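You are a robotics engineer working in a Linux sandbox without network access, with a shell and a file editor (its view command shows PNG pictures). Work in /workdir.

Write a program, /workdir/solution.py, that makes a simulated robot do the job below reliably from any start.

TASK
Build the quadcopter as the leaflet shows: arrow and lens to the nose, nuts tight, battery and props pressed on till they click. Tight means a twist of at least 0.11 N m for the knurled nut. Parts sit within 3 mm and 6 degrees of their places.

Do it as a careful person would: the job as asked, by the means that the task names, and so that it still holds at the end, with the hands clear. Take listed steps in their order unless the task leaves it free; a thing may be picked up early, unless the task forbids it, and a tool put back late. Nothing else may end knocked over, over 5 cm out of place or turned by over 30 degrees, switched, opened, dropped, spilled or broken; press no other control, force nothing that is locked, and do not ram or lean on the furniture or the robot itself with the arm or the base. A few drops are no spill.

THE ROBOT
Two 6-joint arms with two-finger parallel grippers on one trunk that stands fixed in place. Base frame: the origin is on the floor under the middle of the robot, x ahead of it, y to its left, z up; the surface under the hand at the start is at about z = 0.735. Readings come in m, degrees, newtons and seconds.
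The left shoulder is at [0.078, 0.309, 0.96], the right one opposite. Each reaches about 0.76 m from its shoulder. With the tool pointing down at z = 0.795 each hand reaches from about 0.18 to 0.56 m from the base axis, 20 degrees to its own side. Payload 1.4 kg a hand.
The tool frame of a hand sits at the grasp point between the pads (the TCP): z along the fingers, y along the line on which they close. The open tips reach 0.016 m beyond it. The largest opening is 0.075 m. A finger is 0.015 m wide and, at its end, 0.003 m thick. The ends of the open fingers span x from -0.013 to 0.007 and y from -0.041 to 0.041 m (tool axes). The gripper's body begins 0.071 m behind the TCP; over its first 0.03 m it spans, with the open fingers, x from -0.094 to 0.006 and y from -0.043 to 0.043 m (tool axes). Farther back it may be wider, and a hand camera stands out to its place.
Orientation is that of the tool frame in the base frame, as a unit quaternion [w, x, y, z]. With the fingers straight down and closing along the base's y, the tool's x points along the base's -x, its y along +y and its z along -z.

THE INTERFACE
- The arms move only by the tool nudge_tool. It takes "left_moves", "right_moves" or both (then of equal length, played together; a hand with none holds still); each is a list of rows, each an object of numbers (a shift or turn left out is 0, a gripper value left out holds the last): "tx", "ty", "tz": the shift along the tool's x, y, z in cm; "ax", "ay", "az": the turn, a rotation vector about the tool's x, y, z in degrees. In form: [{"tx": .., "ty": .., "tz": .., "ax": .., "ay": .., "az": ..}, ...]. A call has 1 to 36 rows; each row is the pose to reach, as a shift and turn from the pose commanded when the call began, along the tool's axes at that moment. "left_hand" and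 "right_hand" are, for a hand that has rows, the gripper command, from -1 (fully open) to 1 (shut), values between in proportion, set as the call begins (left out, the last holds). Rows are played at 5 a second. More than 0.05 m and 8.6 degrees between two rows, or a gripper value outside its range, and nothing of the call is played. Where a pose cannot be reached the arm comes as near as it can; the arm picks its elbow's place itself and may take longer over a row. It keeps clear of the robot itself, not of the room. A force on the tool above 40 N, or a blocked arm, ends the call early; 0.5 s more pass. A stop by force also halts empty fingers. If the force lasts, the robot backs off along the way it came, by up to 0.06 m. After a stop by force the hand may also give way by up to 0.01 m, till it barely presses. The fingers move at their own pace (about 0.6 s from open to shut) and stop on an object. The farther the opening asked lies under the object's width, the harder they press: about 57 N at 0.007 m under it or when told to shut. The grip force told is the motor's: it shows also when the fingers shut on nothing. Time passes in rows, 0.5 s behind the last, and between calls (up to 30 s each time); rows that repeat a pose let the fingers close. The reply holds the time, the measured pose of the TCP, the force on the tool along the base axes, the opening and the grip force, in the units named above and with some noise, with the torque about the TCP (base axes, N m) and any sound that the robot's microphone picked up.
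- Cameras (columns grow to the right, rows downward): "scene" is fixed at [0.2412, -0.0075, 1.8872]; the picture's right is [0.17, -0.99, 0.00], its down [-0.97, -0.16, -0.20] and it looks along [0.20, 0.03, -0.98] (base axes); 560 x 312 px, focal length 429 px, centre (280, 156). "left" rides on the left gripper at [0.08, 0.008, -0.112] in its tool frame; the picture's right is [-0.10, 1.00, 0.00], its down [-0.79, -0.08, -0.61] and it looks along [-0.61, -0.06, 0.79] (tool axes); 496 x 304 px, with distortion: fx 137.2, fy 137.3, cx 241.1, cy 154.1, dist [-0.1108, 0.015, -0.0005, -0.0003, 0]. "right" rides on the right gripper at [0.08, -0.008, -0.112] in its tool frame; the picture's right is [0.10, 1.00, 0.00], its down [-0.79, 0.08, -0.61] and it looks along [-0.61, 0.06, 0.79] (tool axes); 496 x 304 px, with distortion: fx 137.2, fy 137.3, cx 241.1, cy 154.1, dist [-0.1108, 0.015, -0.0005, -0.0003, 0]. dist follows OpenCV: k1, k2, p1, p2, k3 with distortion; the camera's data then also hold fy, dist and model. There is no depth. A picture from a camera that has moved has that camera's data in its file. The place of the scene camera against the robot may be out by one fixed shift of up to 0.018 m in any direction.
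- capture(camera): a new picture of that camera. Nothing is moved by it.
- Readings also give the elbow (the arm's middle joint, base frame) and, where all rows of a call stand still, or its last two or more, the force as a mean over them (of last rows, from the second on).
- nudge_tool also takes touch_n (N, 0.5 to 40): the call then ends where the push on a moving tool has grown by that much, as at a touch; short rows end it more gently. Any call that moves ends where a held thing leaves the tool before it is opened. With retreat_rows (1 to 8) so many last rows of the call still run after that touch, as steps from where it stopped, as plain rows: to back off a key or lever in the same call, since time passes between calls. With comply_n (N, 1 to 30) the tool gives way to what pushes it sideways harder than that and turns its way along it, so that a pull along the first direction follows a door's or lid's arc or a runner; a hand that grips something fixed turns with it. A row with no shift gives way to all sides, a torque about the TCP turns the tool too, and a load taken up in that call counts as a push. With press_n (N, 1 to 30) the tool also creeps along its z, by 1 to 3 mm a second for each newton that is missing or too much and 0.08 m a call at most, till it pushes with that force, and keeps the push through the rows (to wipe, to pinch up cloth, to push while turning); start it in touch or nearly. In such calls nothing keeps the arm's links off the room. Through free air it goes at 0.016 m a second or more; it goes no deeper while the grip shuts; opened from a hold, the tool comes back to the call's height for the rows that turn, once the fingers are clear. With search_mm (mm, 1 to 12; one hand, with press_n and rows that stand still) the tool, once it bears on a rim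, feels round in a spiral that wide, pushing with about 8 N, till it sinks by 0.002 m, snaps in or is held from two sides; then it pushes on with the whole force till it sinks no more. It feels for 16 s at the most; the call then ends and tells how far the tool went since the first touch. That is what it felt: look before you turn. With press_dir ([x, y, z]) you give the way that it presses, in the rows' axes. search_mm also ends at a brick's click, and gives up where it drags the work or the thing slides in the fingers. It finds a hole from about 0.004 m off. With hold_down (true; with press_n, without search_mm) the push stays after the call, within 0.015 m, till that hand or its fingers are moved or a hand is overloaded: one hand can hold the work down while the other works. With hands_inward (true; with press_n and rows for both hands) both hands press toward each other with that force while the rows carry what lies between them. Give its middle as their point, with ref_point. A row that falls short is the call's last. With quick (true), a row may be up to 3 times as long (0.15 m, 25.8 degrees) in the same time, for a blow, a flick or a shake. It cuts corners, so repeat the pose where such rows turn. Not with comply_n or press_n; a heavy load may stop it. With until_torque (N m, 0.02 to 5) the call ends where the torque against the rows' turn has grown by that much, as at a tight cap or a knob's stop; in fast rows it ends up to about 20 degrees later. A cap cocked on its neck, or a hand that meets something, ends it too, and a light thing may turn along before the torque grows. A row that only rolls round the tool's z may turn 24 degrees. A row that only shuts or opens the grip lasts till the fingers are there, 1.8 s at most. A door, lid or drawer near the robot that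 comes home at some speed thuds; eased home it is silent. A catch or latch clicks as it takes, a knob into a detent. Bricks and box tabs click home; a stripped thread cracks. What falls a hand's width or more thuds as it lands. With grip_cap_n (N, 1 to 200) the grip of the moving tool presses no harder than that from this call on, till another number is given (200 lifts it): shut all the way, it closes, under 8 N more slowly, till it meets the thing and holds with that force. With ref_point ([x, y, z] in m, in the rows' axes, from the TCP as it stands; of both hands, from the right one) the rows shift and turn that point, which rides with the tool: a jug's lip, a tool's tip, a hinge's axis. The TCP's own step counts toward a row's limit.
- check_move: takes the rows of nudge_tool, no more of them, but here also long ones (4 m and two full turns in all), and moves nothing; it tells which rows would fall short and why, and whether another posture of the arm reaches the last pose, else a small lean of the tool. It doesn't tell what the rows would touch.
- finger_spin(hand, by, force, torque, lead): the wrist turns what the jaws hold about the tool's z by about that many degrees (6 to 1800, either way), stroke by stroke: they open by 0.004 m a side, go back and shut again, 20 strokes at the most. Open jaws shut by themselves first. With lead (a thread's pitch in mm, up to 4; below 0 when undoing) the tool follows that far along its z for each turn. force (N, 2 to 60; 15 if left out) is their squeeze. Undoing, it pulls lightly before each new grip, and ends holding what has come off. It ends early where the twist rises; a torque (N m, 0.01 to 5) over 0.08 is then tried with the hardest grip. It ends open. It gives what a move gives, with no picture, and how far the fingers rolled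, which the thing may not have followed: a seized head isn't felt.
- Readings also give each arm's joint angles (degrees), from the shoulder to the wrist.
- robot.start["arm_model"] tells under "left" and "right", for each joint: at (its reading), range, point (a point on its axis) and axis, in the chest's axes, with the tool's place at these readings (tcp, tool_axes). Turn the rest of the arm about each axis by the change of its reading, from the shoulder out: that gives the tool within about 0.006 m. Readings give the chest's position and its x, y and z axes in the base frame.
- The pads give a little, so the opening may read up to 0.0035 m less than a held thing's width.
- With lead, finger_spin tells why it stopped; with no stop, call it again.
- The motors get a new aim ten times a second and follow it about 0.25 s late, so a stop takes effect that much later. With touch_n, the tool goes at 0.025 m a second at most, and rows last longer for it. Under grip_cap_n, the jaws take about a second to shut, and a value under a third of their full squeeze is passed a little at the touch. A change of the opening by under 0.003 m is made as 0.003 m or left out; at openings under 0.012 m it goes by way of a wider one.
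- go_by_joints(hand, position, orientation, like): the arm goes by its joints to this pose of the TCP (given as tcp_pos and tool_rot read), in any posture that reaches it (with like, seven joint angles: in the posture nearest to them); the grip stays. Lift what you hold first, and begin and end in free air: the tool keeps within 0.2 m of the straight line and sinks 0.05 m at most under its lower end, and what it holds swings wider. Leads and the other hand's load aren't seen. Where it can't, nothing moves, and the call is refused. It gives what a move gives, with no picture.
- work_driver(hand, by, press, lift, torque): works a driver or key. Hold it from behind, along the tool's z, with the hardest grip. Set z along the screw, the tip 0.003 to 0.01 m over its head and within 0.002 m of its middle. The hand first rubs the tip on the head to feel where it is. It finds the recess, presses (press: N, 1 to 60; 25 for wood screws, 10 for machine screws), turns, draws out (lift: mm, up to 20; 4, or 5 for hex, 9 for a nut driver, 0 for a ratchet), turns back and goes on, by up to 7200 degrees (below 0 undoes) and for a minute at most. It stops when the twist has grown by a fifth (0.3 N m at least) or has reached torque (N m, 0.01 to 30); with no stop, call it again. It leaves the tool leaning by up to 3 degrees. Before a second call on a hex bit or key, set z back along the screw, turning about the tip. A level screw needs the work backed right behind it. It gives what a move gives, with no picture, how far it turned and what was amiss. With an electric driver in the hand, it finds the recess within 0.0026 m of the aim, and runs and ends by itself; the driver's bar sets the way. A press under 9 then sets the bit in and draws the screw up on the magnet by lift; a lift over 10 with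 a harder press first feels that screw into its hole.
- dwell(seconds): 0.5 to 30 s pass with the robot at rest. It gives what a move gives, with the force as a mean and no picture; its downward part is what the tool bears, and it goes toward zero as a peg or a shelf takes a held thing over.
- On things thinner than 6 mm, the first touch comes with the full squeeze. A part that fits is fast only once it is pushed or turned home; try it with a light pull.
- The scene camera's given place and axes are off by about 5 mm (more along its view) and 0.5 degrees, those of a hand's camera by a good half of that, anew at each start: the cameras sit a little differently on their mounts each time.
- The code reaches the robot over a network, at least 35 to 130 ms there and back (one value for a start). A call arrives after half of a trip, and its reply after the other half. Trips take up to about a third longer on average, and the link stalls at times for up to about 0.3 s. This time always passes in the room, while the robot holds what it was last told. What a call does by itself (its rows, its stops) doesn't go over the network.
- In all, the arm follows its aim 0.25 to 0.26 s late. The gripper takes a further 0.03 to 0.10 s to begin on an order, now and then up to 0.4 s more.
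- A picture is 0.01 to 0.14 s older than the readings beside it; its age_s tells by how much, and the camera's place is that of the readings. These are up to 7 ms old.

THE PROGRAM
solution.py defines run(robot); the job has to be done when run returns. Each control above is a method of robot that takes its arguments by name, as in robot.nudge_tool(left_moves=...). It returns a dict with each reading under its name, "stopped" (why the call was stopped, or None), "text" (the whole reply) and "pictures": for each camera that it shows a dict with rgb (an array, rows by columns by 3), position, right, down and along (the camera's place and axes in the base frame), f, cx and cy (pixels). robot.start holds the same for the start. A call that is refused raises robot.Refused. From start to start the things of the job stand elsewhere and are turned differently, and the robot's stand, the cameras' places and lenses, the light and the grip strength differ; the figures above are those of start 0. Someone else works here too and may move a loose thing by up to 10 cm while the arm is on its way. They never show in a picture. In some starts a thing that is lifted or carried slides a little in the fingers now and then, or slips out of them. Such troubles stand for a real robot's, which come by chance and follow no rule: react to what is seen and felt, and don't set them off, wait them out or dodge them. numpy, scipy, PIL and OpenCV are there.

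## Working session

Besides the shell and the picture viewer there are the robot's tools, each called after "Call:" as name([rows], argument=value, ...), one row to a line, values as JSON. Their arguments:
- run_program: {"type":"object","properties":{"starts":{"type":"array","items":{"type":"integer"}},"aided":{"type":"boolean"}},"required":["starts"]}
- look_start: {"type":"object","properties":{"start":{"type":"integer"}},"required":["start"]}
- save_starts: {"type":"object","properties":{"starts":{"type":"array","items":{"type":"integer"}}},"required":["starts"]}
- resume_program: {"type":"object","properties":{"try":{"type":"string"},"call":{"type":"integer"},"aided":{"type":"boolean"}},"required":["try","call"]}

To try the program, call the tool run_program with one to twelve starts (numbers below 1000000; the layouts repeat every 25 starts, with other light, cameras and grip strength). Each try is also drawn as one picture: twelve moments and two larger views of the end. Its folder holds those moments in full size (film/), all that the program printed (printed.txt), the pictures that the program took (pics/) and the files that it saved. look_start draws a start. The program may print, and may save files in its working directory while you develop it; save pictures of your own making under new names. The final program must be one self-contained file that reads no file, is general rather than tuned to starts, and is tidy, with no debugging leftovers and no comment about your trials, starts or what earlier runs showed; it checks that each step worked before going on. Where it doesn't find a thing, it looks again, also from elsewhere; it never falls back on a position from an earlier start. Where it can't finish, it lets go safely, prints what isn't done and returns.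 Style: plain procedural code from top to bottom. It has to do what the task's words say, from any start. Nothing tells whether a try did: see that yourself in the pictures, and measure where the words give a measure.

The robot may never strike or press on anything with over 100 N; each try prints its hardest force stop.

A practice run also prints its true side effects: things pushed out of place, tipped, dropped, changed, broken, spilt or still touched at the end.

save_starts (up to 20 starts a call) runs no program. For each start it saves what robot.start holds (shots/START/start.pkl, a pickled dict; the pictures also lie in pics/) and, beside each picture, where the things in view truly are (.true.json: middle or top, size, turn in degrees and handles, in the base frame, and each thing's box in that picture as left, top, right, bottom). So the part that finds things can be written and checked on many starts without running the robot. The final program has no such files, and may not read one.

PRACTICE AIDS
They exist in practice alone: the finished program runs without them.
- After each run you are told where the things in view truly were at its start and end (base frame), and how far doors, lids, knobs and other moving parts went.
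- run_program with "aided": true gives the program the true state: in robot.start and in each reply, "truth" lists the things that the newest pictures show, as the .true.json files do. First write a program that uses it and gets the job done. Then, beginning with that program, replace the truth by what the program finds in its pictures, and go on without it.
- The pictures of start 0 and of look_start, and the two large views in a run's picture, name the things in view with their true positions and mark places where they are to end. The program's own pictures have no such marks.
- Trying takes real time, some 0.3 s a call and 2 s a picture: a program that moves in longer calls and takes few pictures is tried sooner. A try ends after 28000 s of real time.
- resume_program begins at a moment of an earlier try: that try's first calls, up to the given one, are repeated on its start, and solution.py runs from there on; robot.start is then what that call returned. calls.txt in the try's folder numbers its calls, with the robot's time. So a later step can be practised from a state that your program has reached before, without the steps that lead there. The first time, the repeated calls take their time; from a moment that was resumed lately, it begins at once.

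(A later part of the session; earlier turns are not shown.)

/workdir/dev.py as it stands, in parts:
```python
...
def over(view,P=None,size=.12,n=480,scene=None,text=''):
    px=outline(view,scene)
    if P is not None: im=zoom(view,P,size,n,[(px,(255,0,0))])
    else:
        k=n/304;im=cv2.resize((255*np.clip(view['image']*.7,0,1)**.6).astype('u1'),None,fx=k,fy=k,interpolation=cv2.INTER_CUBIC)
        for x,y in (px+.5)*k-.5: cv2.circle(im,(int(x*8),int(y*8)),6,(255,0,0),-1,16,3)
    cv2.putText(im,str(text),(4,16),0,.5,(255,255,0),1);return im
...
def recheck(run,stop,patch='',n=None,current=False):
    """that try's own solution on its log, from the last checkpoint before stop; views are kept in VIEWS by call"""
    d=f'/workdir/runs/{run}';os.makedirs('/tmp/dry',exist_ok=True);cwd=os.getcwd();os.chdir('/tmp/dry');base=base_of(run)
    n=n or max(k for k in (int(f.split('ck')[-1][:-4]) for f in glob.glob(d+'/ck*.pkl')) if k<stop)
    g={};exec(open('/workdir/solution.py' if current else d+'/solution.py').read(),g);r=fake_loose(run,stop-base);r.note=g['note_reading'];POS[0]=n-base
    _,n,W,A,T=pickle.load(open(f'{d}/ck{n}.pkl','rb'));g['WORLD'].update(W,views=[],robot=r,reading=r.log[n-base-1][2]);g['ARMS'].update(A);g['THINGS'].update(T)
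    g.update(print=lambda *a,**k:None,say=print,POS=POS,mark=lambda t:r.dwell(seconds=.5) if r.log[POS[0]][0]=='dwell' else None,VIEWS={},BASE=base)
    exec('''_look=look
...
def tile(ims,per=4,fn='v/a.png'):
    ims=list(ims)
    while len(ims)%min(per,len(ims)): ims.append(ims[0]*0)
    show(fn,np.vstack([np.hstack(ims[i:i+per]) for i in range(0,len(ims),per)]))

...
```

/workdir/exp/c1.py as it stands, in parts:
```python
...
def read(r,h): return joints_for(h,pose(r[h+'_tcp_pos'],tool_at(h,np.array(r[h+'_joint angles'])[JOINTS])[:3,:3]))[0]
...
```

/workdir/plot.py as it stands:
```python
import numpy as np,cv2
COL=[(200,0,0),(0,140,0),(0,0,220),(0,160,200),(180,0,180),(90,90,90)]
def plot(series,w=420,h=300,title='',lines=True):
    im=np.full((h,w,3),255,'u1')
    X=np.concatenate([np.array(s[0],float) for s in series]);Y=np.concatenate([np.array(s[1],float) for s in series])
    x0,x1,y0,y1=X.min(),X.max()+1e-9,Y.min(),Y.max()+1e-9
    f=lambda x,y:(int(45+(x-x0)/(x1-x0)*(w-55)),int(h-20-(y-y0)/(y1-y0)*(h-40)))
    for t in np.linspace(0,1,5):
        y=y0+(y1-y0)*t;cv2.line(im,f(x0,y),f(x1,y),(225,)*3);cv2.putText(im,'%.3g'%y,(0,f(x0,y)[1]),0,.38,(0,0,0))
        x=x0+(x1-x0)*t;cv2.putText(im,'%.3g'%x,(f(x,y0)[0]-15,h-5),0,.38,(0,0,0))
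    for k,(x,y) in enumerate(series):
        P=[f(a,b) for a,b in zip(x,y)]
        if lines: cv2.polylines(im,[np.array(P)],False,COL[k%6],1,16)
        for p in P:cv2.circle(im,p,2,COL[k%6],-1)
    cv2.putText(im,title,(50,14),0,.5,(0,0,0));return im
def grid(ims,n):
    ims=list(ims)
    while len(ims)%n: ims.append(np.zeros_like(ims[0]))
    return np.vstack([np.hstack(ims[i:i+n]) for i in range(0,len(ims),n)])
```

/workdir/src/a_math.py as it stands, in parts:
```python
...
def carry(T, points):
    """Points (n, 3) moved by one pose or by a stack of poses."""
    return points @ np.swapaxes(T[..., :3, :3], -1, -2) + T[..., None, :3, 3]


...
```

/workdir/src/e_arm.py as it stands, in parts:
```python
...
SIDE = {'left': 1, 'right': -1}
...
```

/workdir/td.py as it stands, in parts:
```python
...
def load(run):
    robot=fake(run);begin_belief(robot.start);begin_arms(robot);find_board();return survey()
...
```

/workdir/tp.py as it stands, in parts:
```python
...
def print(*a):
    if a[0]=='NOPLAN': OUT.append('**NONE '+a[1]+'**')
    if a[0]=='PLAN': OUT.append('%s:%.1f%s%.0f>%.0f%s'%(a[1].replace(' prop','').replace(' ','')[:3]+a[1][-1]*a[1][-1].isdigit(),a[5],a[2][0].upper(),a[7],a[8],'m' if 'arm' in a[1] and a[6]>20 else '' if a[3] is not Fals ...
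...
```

```bash
cd /workdir && cat > t3.py <<'E'
exec(open('dev.py').read())
D=pickle.load(open('D21.pkl','rb'))
# lead = last dragging command - final q, split by direction, for long free moves
for s in range(100,108):
  for h in SIDE:
    out=[]
    for j in range(6):
        up=[];dn=[]
        for d in D:
            C=d['C']
            if d['s']!=s or d['h']!=h or len(C)<12 or d['kw'].get('quick') or not np.allclose(C[-1],C[-2],atol=1e-3) or not np.allclose(C[-3],C[-5],atol=1e-3) or np.linalg.norm(d['F'])>3: continue
            way=np.sign(C[-3,j]-C[-1,j])
            if abs(C[-3,j]-C[-1,j])<.1 or np.ptp(C[-9:-2,j])<2.5 or d['q'][2]<55: continue
            (up if way>0 else dn).append(C[-3,j]-d['q'][j])
        a,b=np.median(up or [0]),np.median(dn or [0]);sd=np.std(np.r_[np.array(up)-a,np.array(dn)-b])
        out.append('%5.2f±%.2f s%.2f'%((a+b)/2,(a-b)/2,sd))
    print(s,h[0],' | '.join(out),len(up)+len(dn))
E
python3 t3.py
```

```text
100 l -0.09±0.22 s0.15 | -0.16±1.16 s0.27 | -0.45±1.06 s0.31 |  0.01±0.60 s0.18 |  0.02±0.86 s0.17 | -0.02±0.75 s0.15 9
100 r  0.02±0.05 s0.19 |  0.05±1.18 s0.39 | -0.38±0.96 s0.30 | -0.06±0.55 s0.28 | -0.41±0.41 s0.10 | -0.13±0.80 s0.20 10
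101 l -0.30±0.16 s0.10 |  0.12±1.20 s0.37 | -0.18±0.79 s0.32 | -0.01±0.66 s0.22 | -0.10±0.80 s0.06 | -0.06±0.72 s0.14 7
101 r -0.19±0.23 s0.15 |  0.21±1.12 s0.32 | -0.22±0.73 s0.38 | -0.15±0.81 s0.48 | -0.44±0.44 s0.08 | -0.00±0.66 s0.12 9
102 l -0.18±0.19 s0.15 |  0.05±0.97 s0.24 | -0.24±0.72 s0.29 | -0.06±0.82 s0.22 |  0.01±0.85 s0.11 | -0.19±0.62 s0.22 8
102 r -0.12±0.30 s0.16 | -0.12±1.03 s0.33 | -0.28±0.93 s0.21 |  0.17±0.60 s0.17 |  0.02±0.86 s0.12 | -0.05±0.63 s0.16 15
103 l -0.00±0.29 s0.12 | -0.17±1.32 s0.23 | -0.10±0.86 s0.21 | -0.06±0.74 s0.35 |  0.06±0.79 s0.14 |  0.06±0.70 s0.14 21
103 r -0.16±0.13 s0.04 | -0.01±1.08 s0.42 | -0.05±0.41 s0.20 | -0.03±0.88 s0.13 | -0.47±0.47 s0.00 |  0.17±0.65 s0.00 2
104 l -0.15±0.18 s0.18 | -0.10±1.21 s0.39 | -0.36±1.01 s0.25 | -0.09±0.67 s0.28 |  0.02±0.86 s0.14 | -0.03±0.84 s0.12 16
104 r -0.06±0.11 s0.12 |  0.04±1.32 s0.29 | -0.20±1.01 s0.37 | -0.16±0.64 s0.22 | -0.01±0.89 s0.12 |  0.01±0.68 s0.06 9
105 l  0.12±0.18 s0.02 | -0.15±1.29 s0.28 | -0.29±0.77 s0.21 |  0.02±0.71 s0.12 | -0.37±0.37 s0.00 |  0.18±0.76 s0.08 7
105 r  0.01±0.32 s0.16 | -0.05±1.06 s0.24 | -0.19±0.78 s0.26 | -0.05±0.85 s0.35 | -0.04±0.55 s0.08 |  0.04±0.66 s0.16 22
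106 l -0.04±0.25 s0.20 | -0.02±1.19 s0.32 | -0.11±0.61 s0.35 | -0.17±0.74 s0.33 |  0.01±0.91 s0.10 |  0.05±0.63 s0.16 10
106 r -0.11±0.23 s0.15 | -0.04±1.20 s0.42 | -0.13±0.89 s0.42 | -0.07±0.68 s0.24 | -0.15±0.78 s0.15 | -0.08±0.70 s0.19 23
107 l -0.01±0.18 s0.15 | -0.16±1.10 s0.54 | -0.07±0.75 s0.75 |  0.12±0.64 s0.47 |  0.11±0.80 s0.00 | -0.08±0.64 s0.15 12
107 r -0.06±0.13 s0.17 | -0.02±1.11 s0.43 | -0.40±0.94 s0.62 | -0.03±0.48 s0.22 | -0.01±0.96 s0.14 | -0.06±0.79 s0.19 27
```

```bash
cd /workdir && cat > t.py <<'E'
exec(open('dev.py').read())
run=sys.argv[1];ks=[int(a) for a in sys.argv[3:]]
g=recheck(run,max(ks)+1,n=max(k for k in (int(f.split('ck')[-1][:-4]) for f in glob.glob(f'runs/{run}/ck*.pkl')) if k<min(ks)));V=g['VIEWS'];print(list(V))
ims=[]
for k in ks:
    k=min(V,key=lambda j:abs(j-k));v=V[k];P=carry(v['scene']['fingers'][1],np.array([[0,0,.02]]))[0]
    ims.append(over(v,P,float(sys.argv[2]),400,text=k))
tile(ims,4)
E
cp t.py ov.py; python3 ov.py 021_start104 .17 920 922 930 933 935 941 949 951
```

```text
[905, 907, 912, 917, 920, 922, 930, 933, 935, 941, 949, 951]
```

View /workdir/v/a.png

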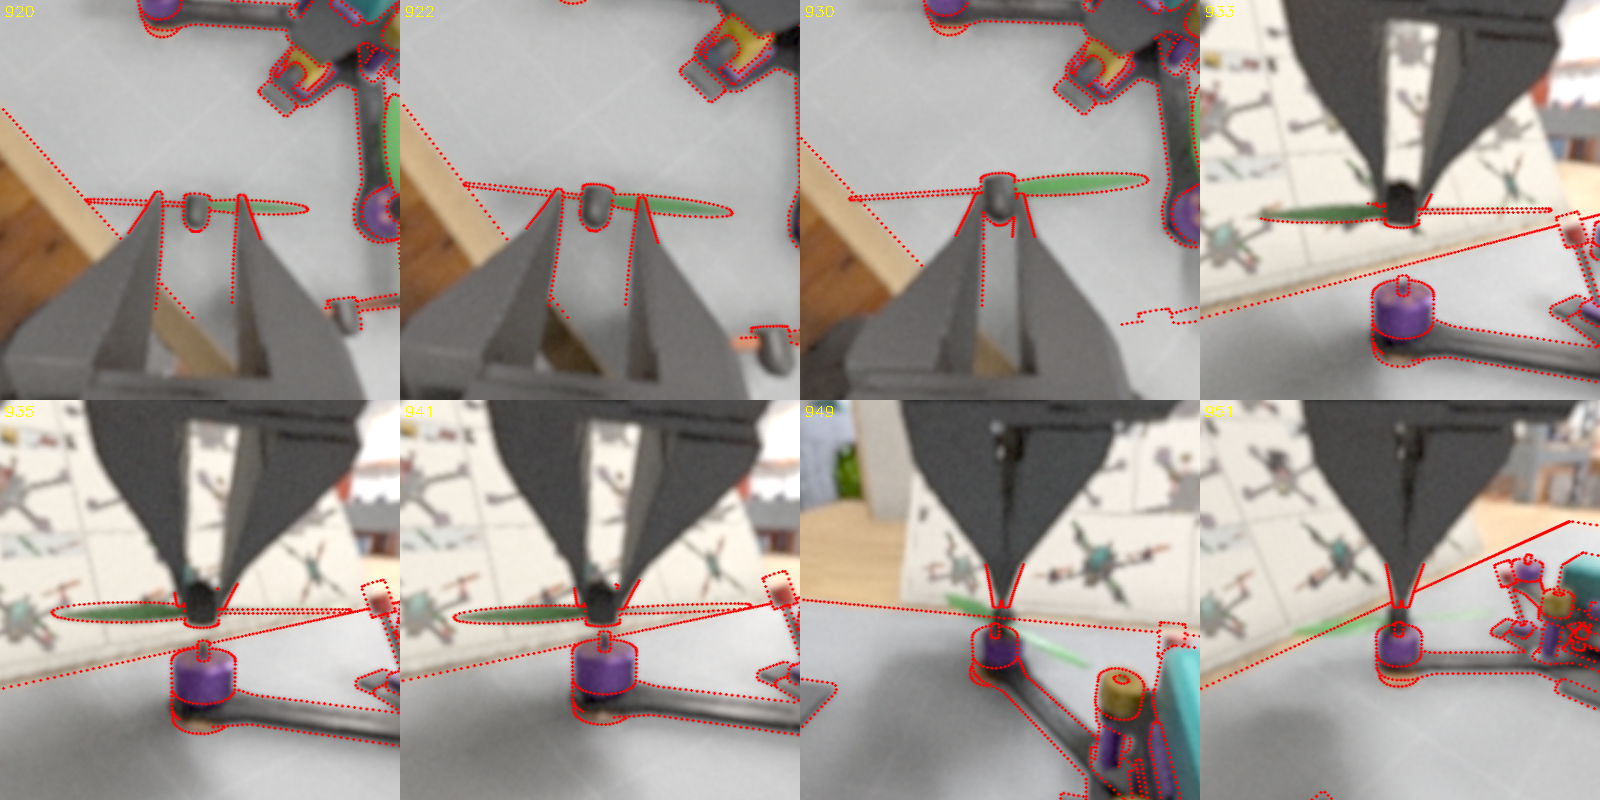

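```bash
cd /workdir; ls; wc -l src/*
```

```text
D21.pkl
MS.pkl
__pycache__
ba.py
ba28.pkl
ba28.py
baf.py
base.py
brief.py
calib.py
ck
dev.py
dim.json
dim_new.json
dims.py
dry.py
ed.py
ex1.py
ex2.py
ex3.py
exp
found0.pkl
found1.pkl
found10.pkl
found11.pkl
found12.pkl
found2.pkl
found21.pkl
found3.pkl
found4.pkl
found5.pkl
found6.pkl
found7.pkl
found8.pkl
found9.pkl
gridloc.py
ideal.py
kin.py
leads.pkl
look.py
mk.sh
mon.sh
o0.txt
o1.txt
odd.py
ov.py
pics
plot.py
poses28.pkl
runs
shots
solution.py
src
start0
survey28.pkl
t.py
t2.py
t3.py
td.py
tp.py
tr.py
trace.pkl
up.py
v
    75 src/a_math.py
    95 src/b_solid.py
   102 src/c_parts.py
   110 src/d_cam.py
    73 src/e_arm.py
   181 src/f_belief.py
   167 src/g_see.py
   128 src/h_room.py
   173 src/i_move.py
   177 src/j_find.py
   152 src/k_spot.py
   245 src/l_plan.py
   238 src/m_skill.py
   102 src/n_fix.py
   137 src/o_job.py
  2155 total
## 03:10 first full batches from start 100 on (peak RSS ~400 MB a process)
```

```bash
cd /workdir; cat src/i_move.py src/e_arm.py
```

```text
# ---------------------------------------------------------------- moving arms with soft, sticky joints

STIFFNESS = np.radians([80, 80, 80, 10, 10, 10.0])
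# A joint moves only when its command leads by some degrees: more under load, and not the same to both sides.
LOAD_FRICTION, SLACK = np.array([0, .12, 0, .5, 0, 0]), np.array([0, -.29, -.16, -.03, 0, 0])
PARKED = np.array([-15, 5, 95, 75, 90, 0.0])
OPEN = 0.075


def begin_arms(robot):
    """Each arm has its last command in joint angles, and what has been learnt about its friction."""
    WORLD['robot'] = robot
    for hand, arm in ARMS.items():
        arm['friction'] = np.array([.25, .13, .8, .6, .72, .7])
        set_command(hand)


def set_command(hand):
    """Makes the commanded pose the measured one, so that both are known again."""
    T, q = tool_at(hand, ARMS[hand]['q']), ARMS[hand]['q']
    x, y, z, w = Rotation.from_matrix(T[:3, :3]).as_quat().tolist()
    ARMS[hand]['command'] = q
    try:
        note_reading(WORLD['robot'].go_by_joints(hand=hand, position=T[:3, 3].tolist(), orientation=[w, x, y, z],
                                                 like=np.insert(q, 2, 0).tolist()))
    except WORLD['robot'].Refused as refusal:
        print('could not set the command anew:', refusal)


def play(hand, commands, **options):
    """Plays joint commands as rows; tells whether all of them were played."""
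    arm, rows, pace = ARMS[hand], [], 3 if options.get('quick') else 1
    for q in commands:
        last = rows[-1] if rows else arm['command']
        mm, degrees = gap_between(tool_at(hand, last), tool_at(hand, q))
        rows += list(np.linspace(last, q, 2 + int(max(mm / 42, degrees / 7.5) / pace))[1:])
    for first in range(0, len(rows), 36):
        part = rows[first:first + 36]
        steps = inverse(tool_at(hand, arm['command'])) @ tool_at(hand, part)
        steps = np.c_[steps[:, :3, 3] * 100, Rotation.from_matrix(steps[:, :3, :3]).as_rotvec(degrees=True)]
        moves = [dict(zip(('tx', 'ty', 'tz', 'ax', 'ay', 'az'), step)) for step in steps.tolist()]
        try:
            reply = WORLD['robot'].nudge_tool(**{hand + '_moves': moves}, **options)
        except WORLD['robot'].Refused as refusal:
            reply = {**WORLD['reading'], 'heard': None, 'stopped': str(refusal)}
        note_reading(reply)
        arm['command'], WORLD['stopped'] = part[-1], reply['stopped'] or ''
        if reply['stopped'] or 'out of reach' in reply['text']:
            print('cut short:', reply['stopped'] or 'out of reach')
            set_command(hand)
            return False
    return True


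def commands_along(hand, path):
    """Commands that drag the joints along a path; also the way that each one goes last, and where it should end."""
    at, way, commands = ARMS[hand]['q'], np.zeros(6), []
    band = ARMS[hand]['friction'] + LOAD_FRICTION * abs(weight_torques(hand, path[-1]))
    for q in path:
        way = np.where(abs(q - at) > 0.15, np.sign(q - at), way)
        at = np.where((q - at) * way > 0, q, at)
        commands.append(at + SLACK + way * band)
    return commands, way, at


def follow(hand, path, free=False, **options):
    """Moves along joint angles and ends with slack joints; a move through free air teaches about the friction."""
    arm, before = ARMS[hand], ARMS[hand]['q']
    commands, way, end = commands_along(hand, path)
    if not play(hand, commands + commands[-1:] * 2 + [end + SLACK] * 2, **options):
        return False
    miss = end - arm['q']
    if free and abs(miss).max() > 3.5:
        print('the arm is not where it was sent')
        set_command(hand)
        return False
    if free and arm['q'][2] > 55:
        moved = np.ptp(np.r_[[before], path], axis=0) > 2
        arm['friction'] = arm['friction'] + 0.1 * moved * way * miss.clip(-0.6, 0.6)
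    return True


def felt_force(hand):
    reading = WORLD['reading']
    return WORLD['stand'][:3, :3] @ reading.get(hand + '_mean force', reading[hand + '_wrist_force'])


def joint_line(hand, a, b, mm=30.0, degrees=6.0):
    """Joint angles from a (left out) to b, in steps that move the tool by no more than that."""
    far, turned = gap_between(tool_at(hand, a), tool_at(hand, b))
    return list(np.linspace(a, b, 2 + int(max(far / mm, turned / degrees, abs(b - a).max() / degrees)))[1:])


def risen(hand, q, height):
    """Joint angles with the tool that much higher, straight up as far as the arm reaches."""
    T = shifted(tool_at(hand, q), height * UP)
    straight = joints_for(hand, T)
    for share in (1, 0.6, 0.3, 0):
        other = q + share * (straight - q)
        if spare(other) > min(spare(q), 0) - 2.5:
            break
    for _ in range(2):
        other[1] += (T[2, 3] - tool_at(hand, other)[2, 3]) / joint_slopes(hand, other)[2, 1]
    return other


def rising(hand, q, height, mm=12.0):
    return [risen(hand, q, h) for h in np.linspace(0, height, 2 + int(height / MM / mm))[1:]]


def free_height(maps, hand, q):
    """How far the hand and its load are above all that is near them, at one set of readings or several."""
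    T, name = tool_pose(hand, q), held_by(hand)
    room = headroom(maps, T, max(ARMS[hand]['opening'], 0.04), 16, 16)
    if name:
        load = carry(T @ THINGS[name]['T'], SKIN[THINGS[name]['kind']][::3])
        room = np.minimum(room, (load[..., 2] - height_at(maps[16], load)).min(-1))
    return room


def travel(hand, goal, maps=None, **options):
    """Goes up, over and down to the joint readings of the goal."""
    for other in SIDE:
        if other != hand and abs(ARMS[other]['q'] - PARKED).max() > 6 and abs(goal - PARKED).max() > 1:
            travel(other, PARKED)
    maps = maps or terrain()
    for _ in range(3):
        ends = ARMS[hand]['q'], np.asarray(goal, float)
        needs = [np.clip(0.02 - free_height(maps, hand, q), 0, 0.09) for q in ends]
        for extra in np.arange(0, 0.21, 0.02):
            up, down = ([q] + rising(hand, q, need + extra, 20) for q, need in zip(ends, needs))
            across = joint_line(hand, up[-1], down[-1])
            if free_height(maps, hand, np.array(across)).min() > 0.012:
                break
        if follow(hand, up[1:] + across + down[-2::-1], True, **options):
            return True
        if WORLD['stopped']:
            return False
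    return False


def grip_value(opening):
    return float(np.clip(1 - 2 * opening / OPEN, -1, 1))


def set_jaws(hand, opening, **options):
    return play(hand, [ARMS[hand]['command']] * 6, **{hand + '_hand': grip_value(opening)}, **options)


def look(hand):
    view = digest(hand, WORLD['robot'].capture(camera=hand)['pictures'][hand])
    WORLD['views'] = WORLD['views'][-23:] + [view]
    return view


def pointing(hand, target, tilt, roll=0, swing=0):
    """Tool axes that lean outward from the shoulder toward a point."""
    toward = heading(target - carry(WORLD['stand'], shoulder(hand)[None])[0])
    return turn(2, toward + np.asarray(swing)) @ turn(1, -np.asarray(tilt)) @ turn(2, roll) @ DOWN


def viewing_angles(hand, target, distance, maps, swing=0, least_tilt=0):
    """Readings at which the hand points at a target from that far off, leaning as little as it can."""
    tilt, swings, back = (v.ravel() for v in np.meshgrid(
        np.arange(least_tilt, 66, 5.0), swing * np.array([1, 0.5, 0]), distance + np.arange(0, 0.2, 0.02)))
    R = pointing(hand, target, tilt, 0, swings)
    T = pose(target - back[:, None] * R[:, :, 2], R)
    q = readings_for(hand, T)
    cost = tilt + abs(swings - swing) + back / MM
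    for i in np.argsort(cost):
        if spare(q[i]) > 6 and wrist_over_table(T[i]) and headroom(maps, T[i], OPEN, 16, 16) > 0.02 and T[i, 2, 3] > 0.085:
            return q[i]
    return None
# ---------------------------------------------------------------- the arms' geometry

SIDE = {'left': 1, 'right': -1}
JOINTS = [0, 1, 3, 4, 5, 6]
LOWEST = np.array([-100, -60, 29, -85, 18, -116.0])
HIGHEST = np.array([100, 114, 160, 85, 162, 116.0])
UPPER_ARM, FOREARM, ELBOW_STEP, WRIST_LINK = 0.264, 0.245, 0.06, 0.074
WRIST_IN_TOOL = np.array([-0.044, 0, -0.1663])
PAD = np.array([0.6, 0, 9]) * MM
DOWN = np.diag([-1.0, 1, -1])


def shoulder(hand):
    return np.array([0.06, 0.3 * SIDE[hand], 0.96])


def chain(hand, q):
    """For joint angles in degrees: a point on each joint's axis, the axes, and the tool's pose (base frame)."""
    s, q = SIDE[hand], np.moveaxis(np.asarray(q, float), -1, 0)
    R1 = turn(2, -s * q[0])
    R2, R3, R4 = (R1 @ turn(1, a) for a in (q[1], q[1] + q[2] - 90, q[1] + q[2] + q[3] - 180))
    R6 = R4 @ turn(0, s * (q[4] - 90)) @ turn(2, s * q[5]) @ DOWN
    p2 = shoulder(hand) + 0.02 * R1[..., 0]
    p3 = p2 + UPPER_ARM * R2[..., 2]
    p4 = p3 + R3 @ [FOREARM, 0, ELBOW_STEP]
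    p5 = p4 - WRIST_LINK * R4[..., 2]
    points = np.stack([p2 - 0.02 * R1[..., 0], p2, p3, p4, p5, p5], -2)
    axes = np.stack([-s * R1[..., 2], R1[..., 1], R1[..., 1], R1[..., 1], s * R4[..., 0], -s * R6[..., 2]], -2)
    return points, axes, pose(p5 - R6 @ WRIST_IN_TOOL, R6)


def tool_at(hand, q):
    return chain(hand, q)[2]


def joint_slopes(hand, q, point=None):
    """How a point of the tool (its TCP if none is given) shifts and turns for each degree of each joint."""
    points, axes, T = chain(hand, q)
    point = T[:3, 3] if point is None else point
    return np.radians(np.c_[np.cross(axes, point - points), axes]).T


def joints_for(hand, T):
    """Joint angles for tool poses; one out of reach gets a stretched elbow."""
    s, R = SIDE[hand], T[..., :3, :3]
    wrist = T[..., :3, 3] + R @ WRIST_IN_TOOL - shoulder(hand)
    swing = heading(wrist)
    R = turn(2, -swing) @ R @ DOWN
    pitch = np.arctan2(R[..., 0, 2], R[..., 2, 2])
    pitch -= 2 * np.pi * (pitch > 2)
    side = -np.arcsin(np.clip(R[..., 1, 2], -1, 1))
    roll = np.arctan2(R[..., 1, 0], R[..., 1, 1])
    x = np.hypot(wrist[..., 0], wrist[..., 1]) - 0.02 + WRIST_LINK * np.sin(pitch)
    z = wrist[..., 2] + WRIST_LINK * np.cos(pitch)
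    lower = np.hypot(FOREARM, ELBOW_STEP)
    bend = np.arccos(np.clip((x * x + z * z - UPPER_ARM ** 2 - lower ** 2) / (2 * UPPER_ARM * lower), -1, 1))
    q2 = np.arctan2(x, z) - np.arctan2(lower * np.sin(bend), UPPER_ARM + lower * np.cos(bend))
    q3 = bend + np.arctan2(ELBOW_STEP, FOREARM)
    q4 = pitch - q2 - q3 + np.pi
    return np.degrees(np.stack([-s * np.radians(swing), q2, q3, q4, np.pi / 2 + s * side, s * roll], -1))


def spare(q):
    """The degrees that joint angles keep from their useful limits."""
    return np.minimum(q - LOWEST, HIGHEST - q).min(-1)


def weight_torques(hand, q):
    """About what the links' weight puts on each joint, in N m."""
    points, axes, T = chain(hand, q)
    centres = np.r_[(points[1:4] + points[2:5]) / 2, carry(T, np.array([[-0.044, 0, -0.146], [-0.035, 0, -0.095]]))]
    weights = np.outer([1.47, 0.98, 0.47, 0.4, 0.6], -9.81 * UP)
    return np.array([(np.cross(centres - points[j], weights)[max(j - 1, 0):] @ axes[j]).sum() for j in range(6)])
```

```bash
cd /workdir; cat src/m_skill.py
```

```text
# ---------------------------------------------------------------- taking and setting down

def above(hand, T, height):
    return risen(hand, readings_for(hand, T), height)


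def descend(hand, T, start, end):
    """Goes over to the upright line through the tool pose T and down it, between two heights above T."""
    heights_passed = np.linspace(start, end, 2 + int(abs(start - end) / 0.006))
    first = 3 if tool_pose(hand)[2, 3] - T[2, 3] < start - 0.002 else 1
    return follow(hand, [above(hand, T, h) for h in np.r_[[start] * first, heights_passed[1:]]])


def turn_wrist(hand, step):
    """Turns some joints by small angles, each with a run-up from its higher side, and leaves the others at rest."""
    q, raising = ARMS[hand]['q'], np.where(joint_slopes(hand, ARMS[hand]['q'])[2] < 0, -1, 1)
    run_up = np.where(step != 0, step + 1.5 * raising, 0)
    return follow(hand, [q + run_up] * 2 + list(np.linspace(q + run_up, q + step, 4)[1:]))


def turn_shoulder(hand, rise, firmness=0.0):
    """Raises or lowers the hand by the shoulder alone, with that many degrees to spare against friction."""
    q = ARMS[hand]['q']
    step = np.eye(6)[1] * (rise / joint_slopes(hand, q)[2, 1] - np.sign(rise) * firmness)
    return follow(hand, list(np.linspace(q, q + step, 3 + int(abs(step[1]) / 0.3))[1:]))


def joint_steps(hand, now, goal):
    """The turns of shoulder and wrist that bring a pose riding with the tool to the goal's place and heading.

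    Also gives how many mm each of these turns makes up for.
    """
    stand, q = WORLD['stand'], ARMS[hand]['q']
    J = both(stand[:3, :3]) @ joint_slopes(hand, q + angle_errors(hand, q), carry(inverse(stand), now[None, :3, 3])[0])
    rows, joints, step = [0, 1, 2, 5], [1, 3, 4, 5], np.zeros(6)
    step[joints] = np.linalg.solve(J[np.ix_(rows, joints)], twist_between(now, goal)[rows])
    return step, abs(step) * np.r_[0, 0, 0, np.linalg.norm(J[:2, 3:5], axis=0) / MM, 0.7]


def widest_gap(maps, T, width):
    """By how much more than a part's width the jaws can open at a tool pose."""
    shut = min(headroom(maps, T, width + 5 * MM, 1), 0)
    return next((mm for mm in (16, 12, 9, 7) if width + mm * MM <= OPEN
                 and headroom(maps, T, width + mm * MM, 2) > shut - 0.001), 5) * MM


def is_there(name, view):
    """Whether a close view shows the part as it is believed to lie; if it clearly lies otherwise, that is noted.

    Glare can hide much of a part, so less is asked of the view each time that the part had to be found again.
    """
    thing = THINGS[name]
    kind, T = thing['kind'], thing['T']
    count, share, _ = view['fits'].get(name, (0, 0, 0))
    found = poses_at(name, carry(T, ANCHOR[kind][None])[0] * [1, 1, 0], [view], 0.012, heights([name]))
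    mine = likeness(name, T, [view])[1]
    print('there?', count, share, mine, [(s, lean(F), gap_between(F, T)) for s, F in found[:1]])
    if found and found[0][0] > max(mine + 0.06, 0.35):
        note_lying(name, found[0][1])
        thing['known'] = take_in(view['hand'], view, [name], 0.6)[1] > 0.6
        return False
    thing['known'] = share > 0.5 - 0.12 * thing.get('doubted', 0)
    thing['doubted'] = 0 if thing['known'] else thing.get('doubted', 0) + 1
    return thing['known']


def is_held(name):
    """Whether the jaws are still as wide as the part; if not, it is lost."""
    thing = THINGS[name]
    if thing['hand'] and ARMS[thing['hand']]['opening'] < min(thing['width'] - 0.0045, 0.01):
        print(name, 'is not between the fingers')
        hand_over(name, None)
        thing['known'] = False
    return bool(thing['hand'])


def take(name, move):
    """Takes a part with the planned grasp; tells whether it is held that way."""
    hand, grasp, skew, width = move['hand'], move['grasp'], move['skew'], skew_width(move['width'], move['skew'])
    thing, maps = THINGS[name], terrain([name])
    aim = skewed(thing['T'] @ grasp, skew)
    gap = widest_gap(maps, aim, width)
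    if not travel(hand, above(hand, aim, 0.06), **{hand + '_hand': grip_value(width + gap)}):
        return False
    view = look(hand)
    if not is_there(name, view):
        return False
    descend(hand, skewed(thing['T'] @ grasp, skew), 0.055, 0.02)
    if look(hand)['fits'][name][1] < 0.55 * view['fits'][name][1]:
        thing['known'] = False
        return False
    aim = skewed(thing['T'] @ grasp, skew)
    low = headroom(maps, aim, width, 1) < 0.0016
    descend(hand, aim, 0.016, -0.002 * low)
    for _ in range(3):
        miss = twist_between(tool_pose(hand), aim)
        print('down', miss * TW, felt_force(hand), 'gap', gap / MM, ARMS[hand]['q'])
        if np.hypot(*miss[:2]) < 0.003 and -0.0017 < miss[2] < 0.002:
            break
        descend(hand, shifted(aim, miss[:3] * 0.5), 0.008, -0.002 * low)
    set_jaws(hand, 0, grip_cap_n=10)
    play(hand, [ARMS[hand]['command']] * 2, grip_cap_n=200, **{hand + '_hand': 1})
    thing['T'] = aim @ inverse(grasp)
    loosen(thing['slot'], spreads(0, (0, 0, skew / 4)))
    hand_over(name, hand)
    thing.update({'width': move['width'], 'just taken': True})
    middle = carry(thing['T'] @ grasp, PAD[None])[0]
    loosen_about(name, PAD, spreads((.3, 3, .3), (1.5, .7, 1.5)))
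    A = np.zeros((1, UNKNOWNS))
    A[0, thing['slot']:thing['slot'] + 6] = lever(thing['T'][:3, 3], middle)[1]
    learn(A, -middle[1:2], [0.0002])
    follow(hand, rising(hand, ARMS[hand]['q'], 0.035))
    if not is_held(name):
        return False
    before = thing['T']
    fit = look(hand)['fits'][name]
    print('lifted', fit, twist_between(before, thing['T']) * TW, ARMS[hand]['opening'] / MM, gap_between(inverse(thing['T']), grasp))
    return fit[1] > 0.5 and np.less(gap_between(inverse(thing['T']), grasp), 5).all()


def let_go(name, rise=0.05):
    """Opens the jaws, goes straight up and takes a picture of the part."""
    thing = THINGS[name]
    hand = thing['hand']
    set_jaws(hand, thing['width'] + widest_gap(terrain(), tool_pose(hand), thing['width']))
    hand_over(name, None)
    loosen(thing['slot'], spreads(1, 1.5))
    follow(hand, rising(hand, ARMS[hand]['q'], rise, 8))
    return hand


def set_down(name, T):
    """Sets a held part down at a free place and notes how it has come to lie."""
    thing = THINGS[name]
    hand, aim = thing['hand'], T @ inverse(thing['T'])
    if travel(hand, above(hand, aim, 0.025)) and is_held(name):
        descend(hand, aim, 0.022, -0.002)
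        let_go(name, 0.06)
        note_lying(name, rested(thing['kind'], thing['T'], heights([name])))
        loosen(thing['slot'], spreads((1.5, 1.5, 0), (0, 0, 3)))
        is_there(name, look(hand))


# ---------------------------------------------------------------- fitting a held part

# Where to try, in turn: along the camera's view, which is the least sure way, and across it.
TRIES = np.array([(0, 0), (-1.1, 0), (1.1, 0), (0, 0), (-.6, 1), (-.6, -1), (-2.3, 0), (2.3, 0), (.8, 1), (.8, -1)]) * MM
# Half the length and width of what first bears on the studs or the cradle (mm).
FEET = {**dict.fromkeys(KIT, (0, 0)), 'clamp': (STUD, STUD), 'deck': (STUD, STUD), 'driver': (POST, POST),
        'autopilot': (POST, POST), 'camera': (10, 10), 'battery': (14, 16)}


def pushing(hand, point, force):
    """By how much the joints' commands must lead for the tool to push a point with that force."""
    stand = WORLD['stand']
    J = joint_slopes(hand, ARMS[hand]['q'], carry(inverse(stand), point[None])[0])[:3]
    return np.degrees(J.T @ (force @ stand[:3, :3])) / STIFFNESS


def goal_of(name, mm=0.0):
    """The pose in which a part is to end, or so far above it."""
    return shifted(seat_now(THINGS[name]['kind'], THINGS[name]['seat']), mm * MM * UP)


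def height_over(name, goal):
    return place_of(name)[2, 3] - goal[2, 3]


def aim_at(name, top):
    """From just above, sets the wrist so that the shoulder alone will lower a held part through the pose top."""
    hand, lag = THINGS[name]['hand'], np.zeros(6)
    for i in range(8):
        step, worth = joint_steps(hand, place_of(name), top)
        if height_over(name, top) < 0.0025:
            turn_shoulder(hand, 0.005 - height_over(name, top), 0.15 * i)
        elif worth.max() < 0.4 + 0.05 * i:
            break
        else:
            wanted, moving = ARMS[hand]['q'] + step, worth > 0.3
            turn_wrist(hand, (step + lag) * moving)
            lag += 0.4 * (wanted - ARMS[hand]['q']) * moving
    print('  tuned', i, worth[3:], twist_between(top, place_of(name)) * TW)


def slide_down(name, patience):
    """Lowers a part that has entered toward its seat, shaking it so many times at a place where it sticks."""
    hand, stuck = THINGS[name]['hand'], 0
    while stuck <= patience and is_held(name):
        goal = goal_of(name)
        height = height_over(name, goal)
        if height < (0.0018 if stuck else 0.001):
            return
        shake = spun((1, 0, 0), 90 * stuck)[:3, 3] * (stuck > 0)
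        aim = goal @ pose(shake, turn(2, 1.5 * (-1) ** stuck * (stuck > 0))) @ inverse(THINGS[name]['T'])
        descend(hand, aim, height - 0.002, max(height - 0.012, -0.003) - 0.001 * stuck)
        print('   down', twist_between(goal, place_of(name)) * TW, felt_force(hand))
        stuck = 0 if height_over(name, goal) < height - 0.002 else stuck + 1


def note_blocked(name, top):
    """A held part that cannot be lowered lies with its lowest corner on what it should enter."""
    T, (x, y) = place_of(name), FEET[THINGS[name]['kind']]
    corner = min(carry(T, np.array([(*p, 0) for p in oblong(-x, x, -y, y)]) * MM), key=lambda p: p[2])
    if abs(top[2, 3] - corner[2]) < 0.004:
        learn((lever(T[:3, 3], corner) @ thing_slopes(name))[2:3], [top[2, 3] - corner[2]], [0.0007])


def hover_over(name, depth):
    """Brings a held part to just above where it enters its seat, with a look on the way; tells whether it is still held."""
    thing = THINGS[name]
    hand = thing['hand']
    if travel(hand, above(hand, goal_of(name, depth) @ inverse(thing['T']), 0.025)) and is_held(name):
        fits = look(hand)['fits']
        print('over', fits[name], fits['board'], twist_between(goal_of(name, depth), place_of(name)) * TW, ARMS[hand]['q'])
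        descend(hand, goal_of(name, depth) @ inverse(thing['T']), 0.022, 0.006)
        return is_held(name)
    return False


def insert(name):
    """Brings a held part over its seat and into it, trying round about if need be; tells whether it has entered."""
    hand, depth = THINGS[name]['hand'], SEATS[THINGS[name]['kind']][2]
    if not hover_over(name, depth):
        return False
    for offset in TRIES:
        view, top = look(hand), goal_of(name, depth)
        print(' seen', view['fits'][name], view['fits']['board'], offset)
        aim_at(name, shifted(top, turn(2, heading(top[:3, 3] - view['T'][:3, 3]))[:, :2] @ offset))
        for firmness in (0.3, 0.8):
            turn_shoulder(hand, -height_over(name, top) - 0.005, firmness)
            print('  dipped', twist_between(top, place_of(name)) * TW, felt_force(hand))
            if not is_held(name) or height_over(name, top) < -0.003:
                return is_held(name)
        note_blocked(name, top)
        turn_shoulder(hand, 0.005 - height_over(name, top), 0.1)
    return False
```

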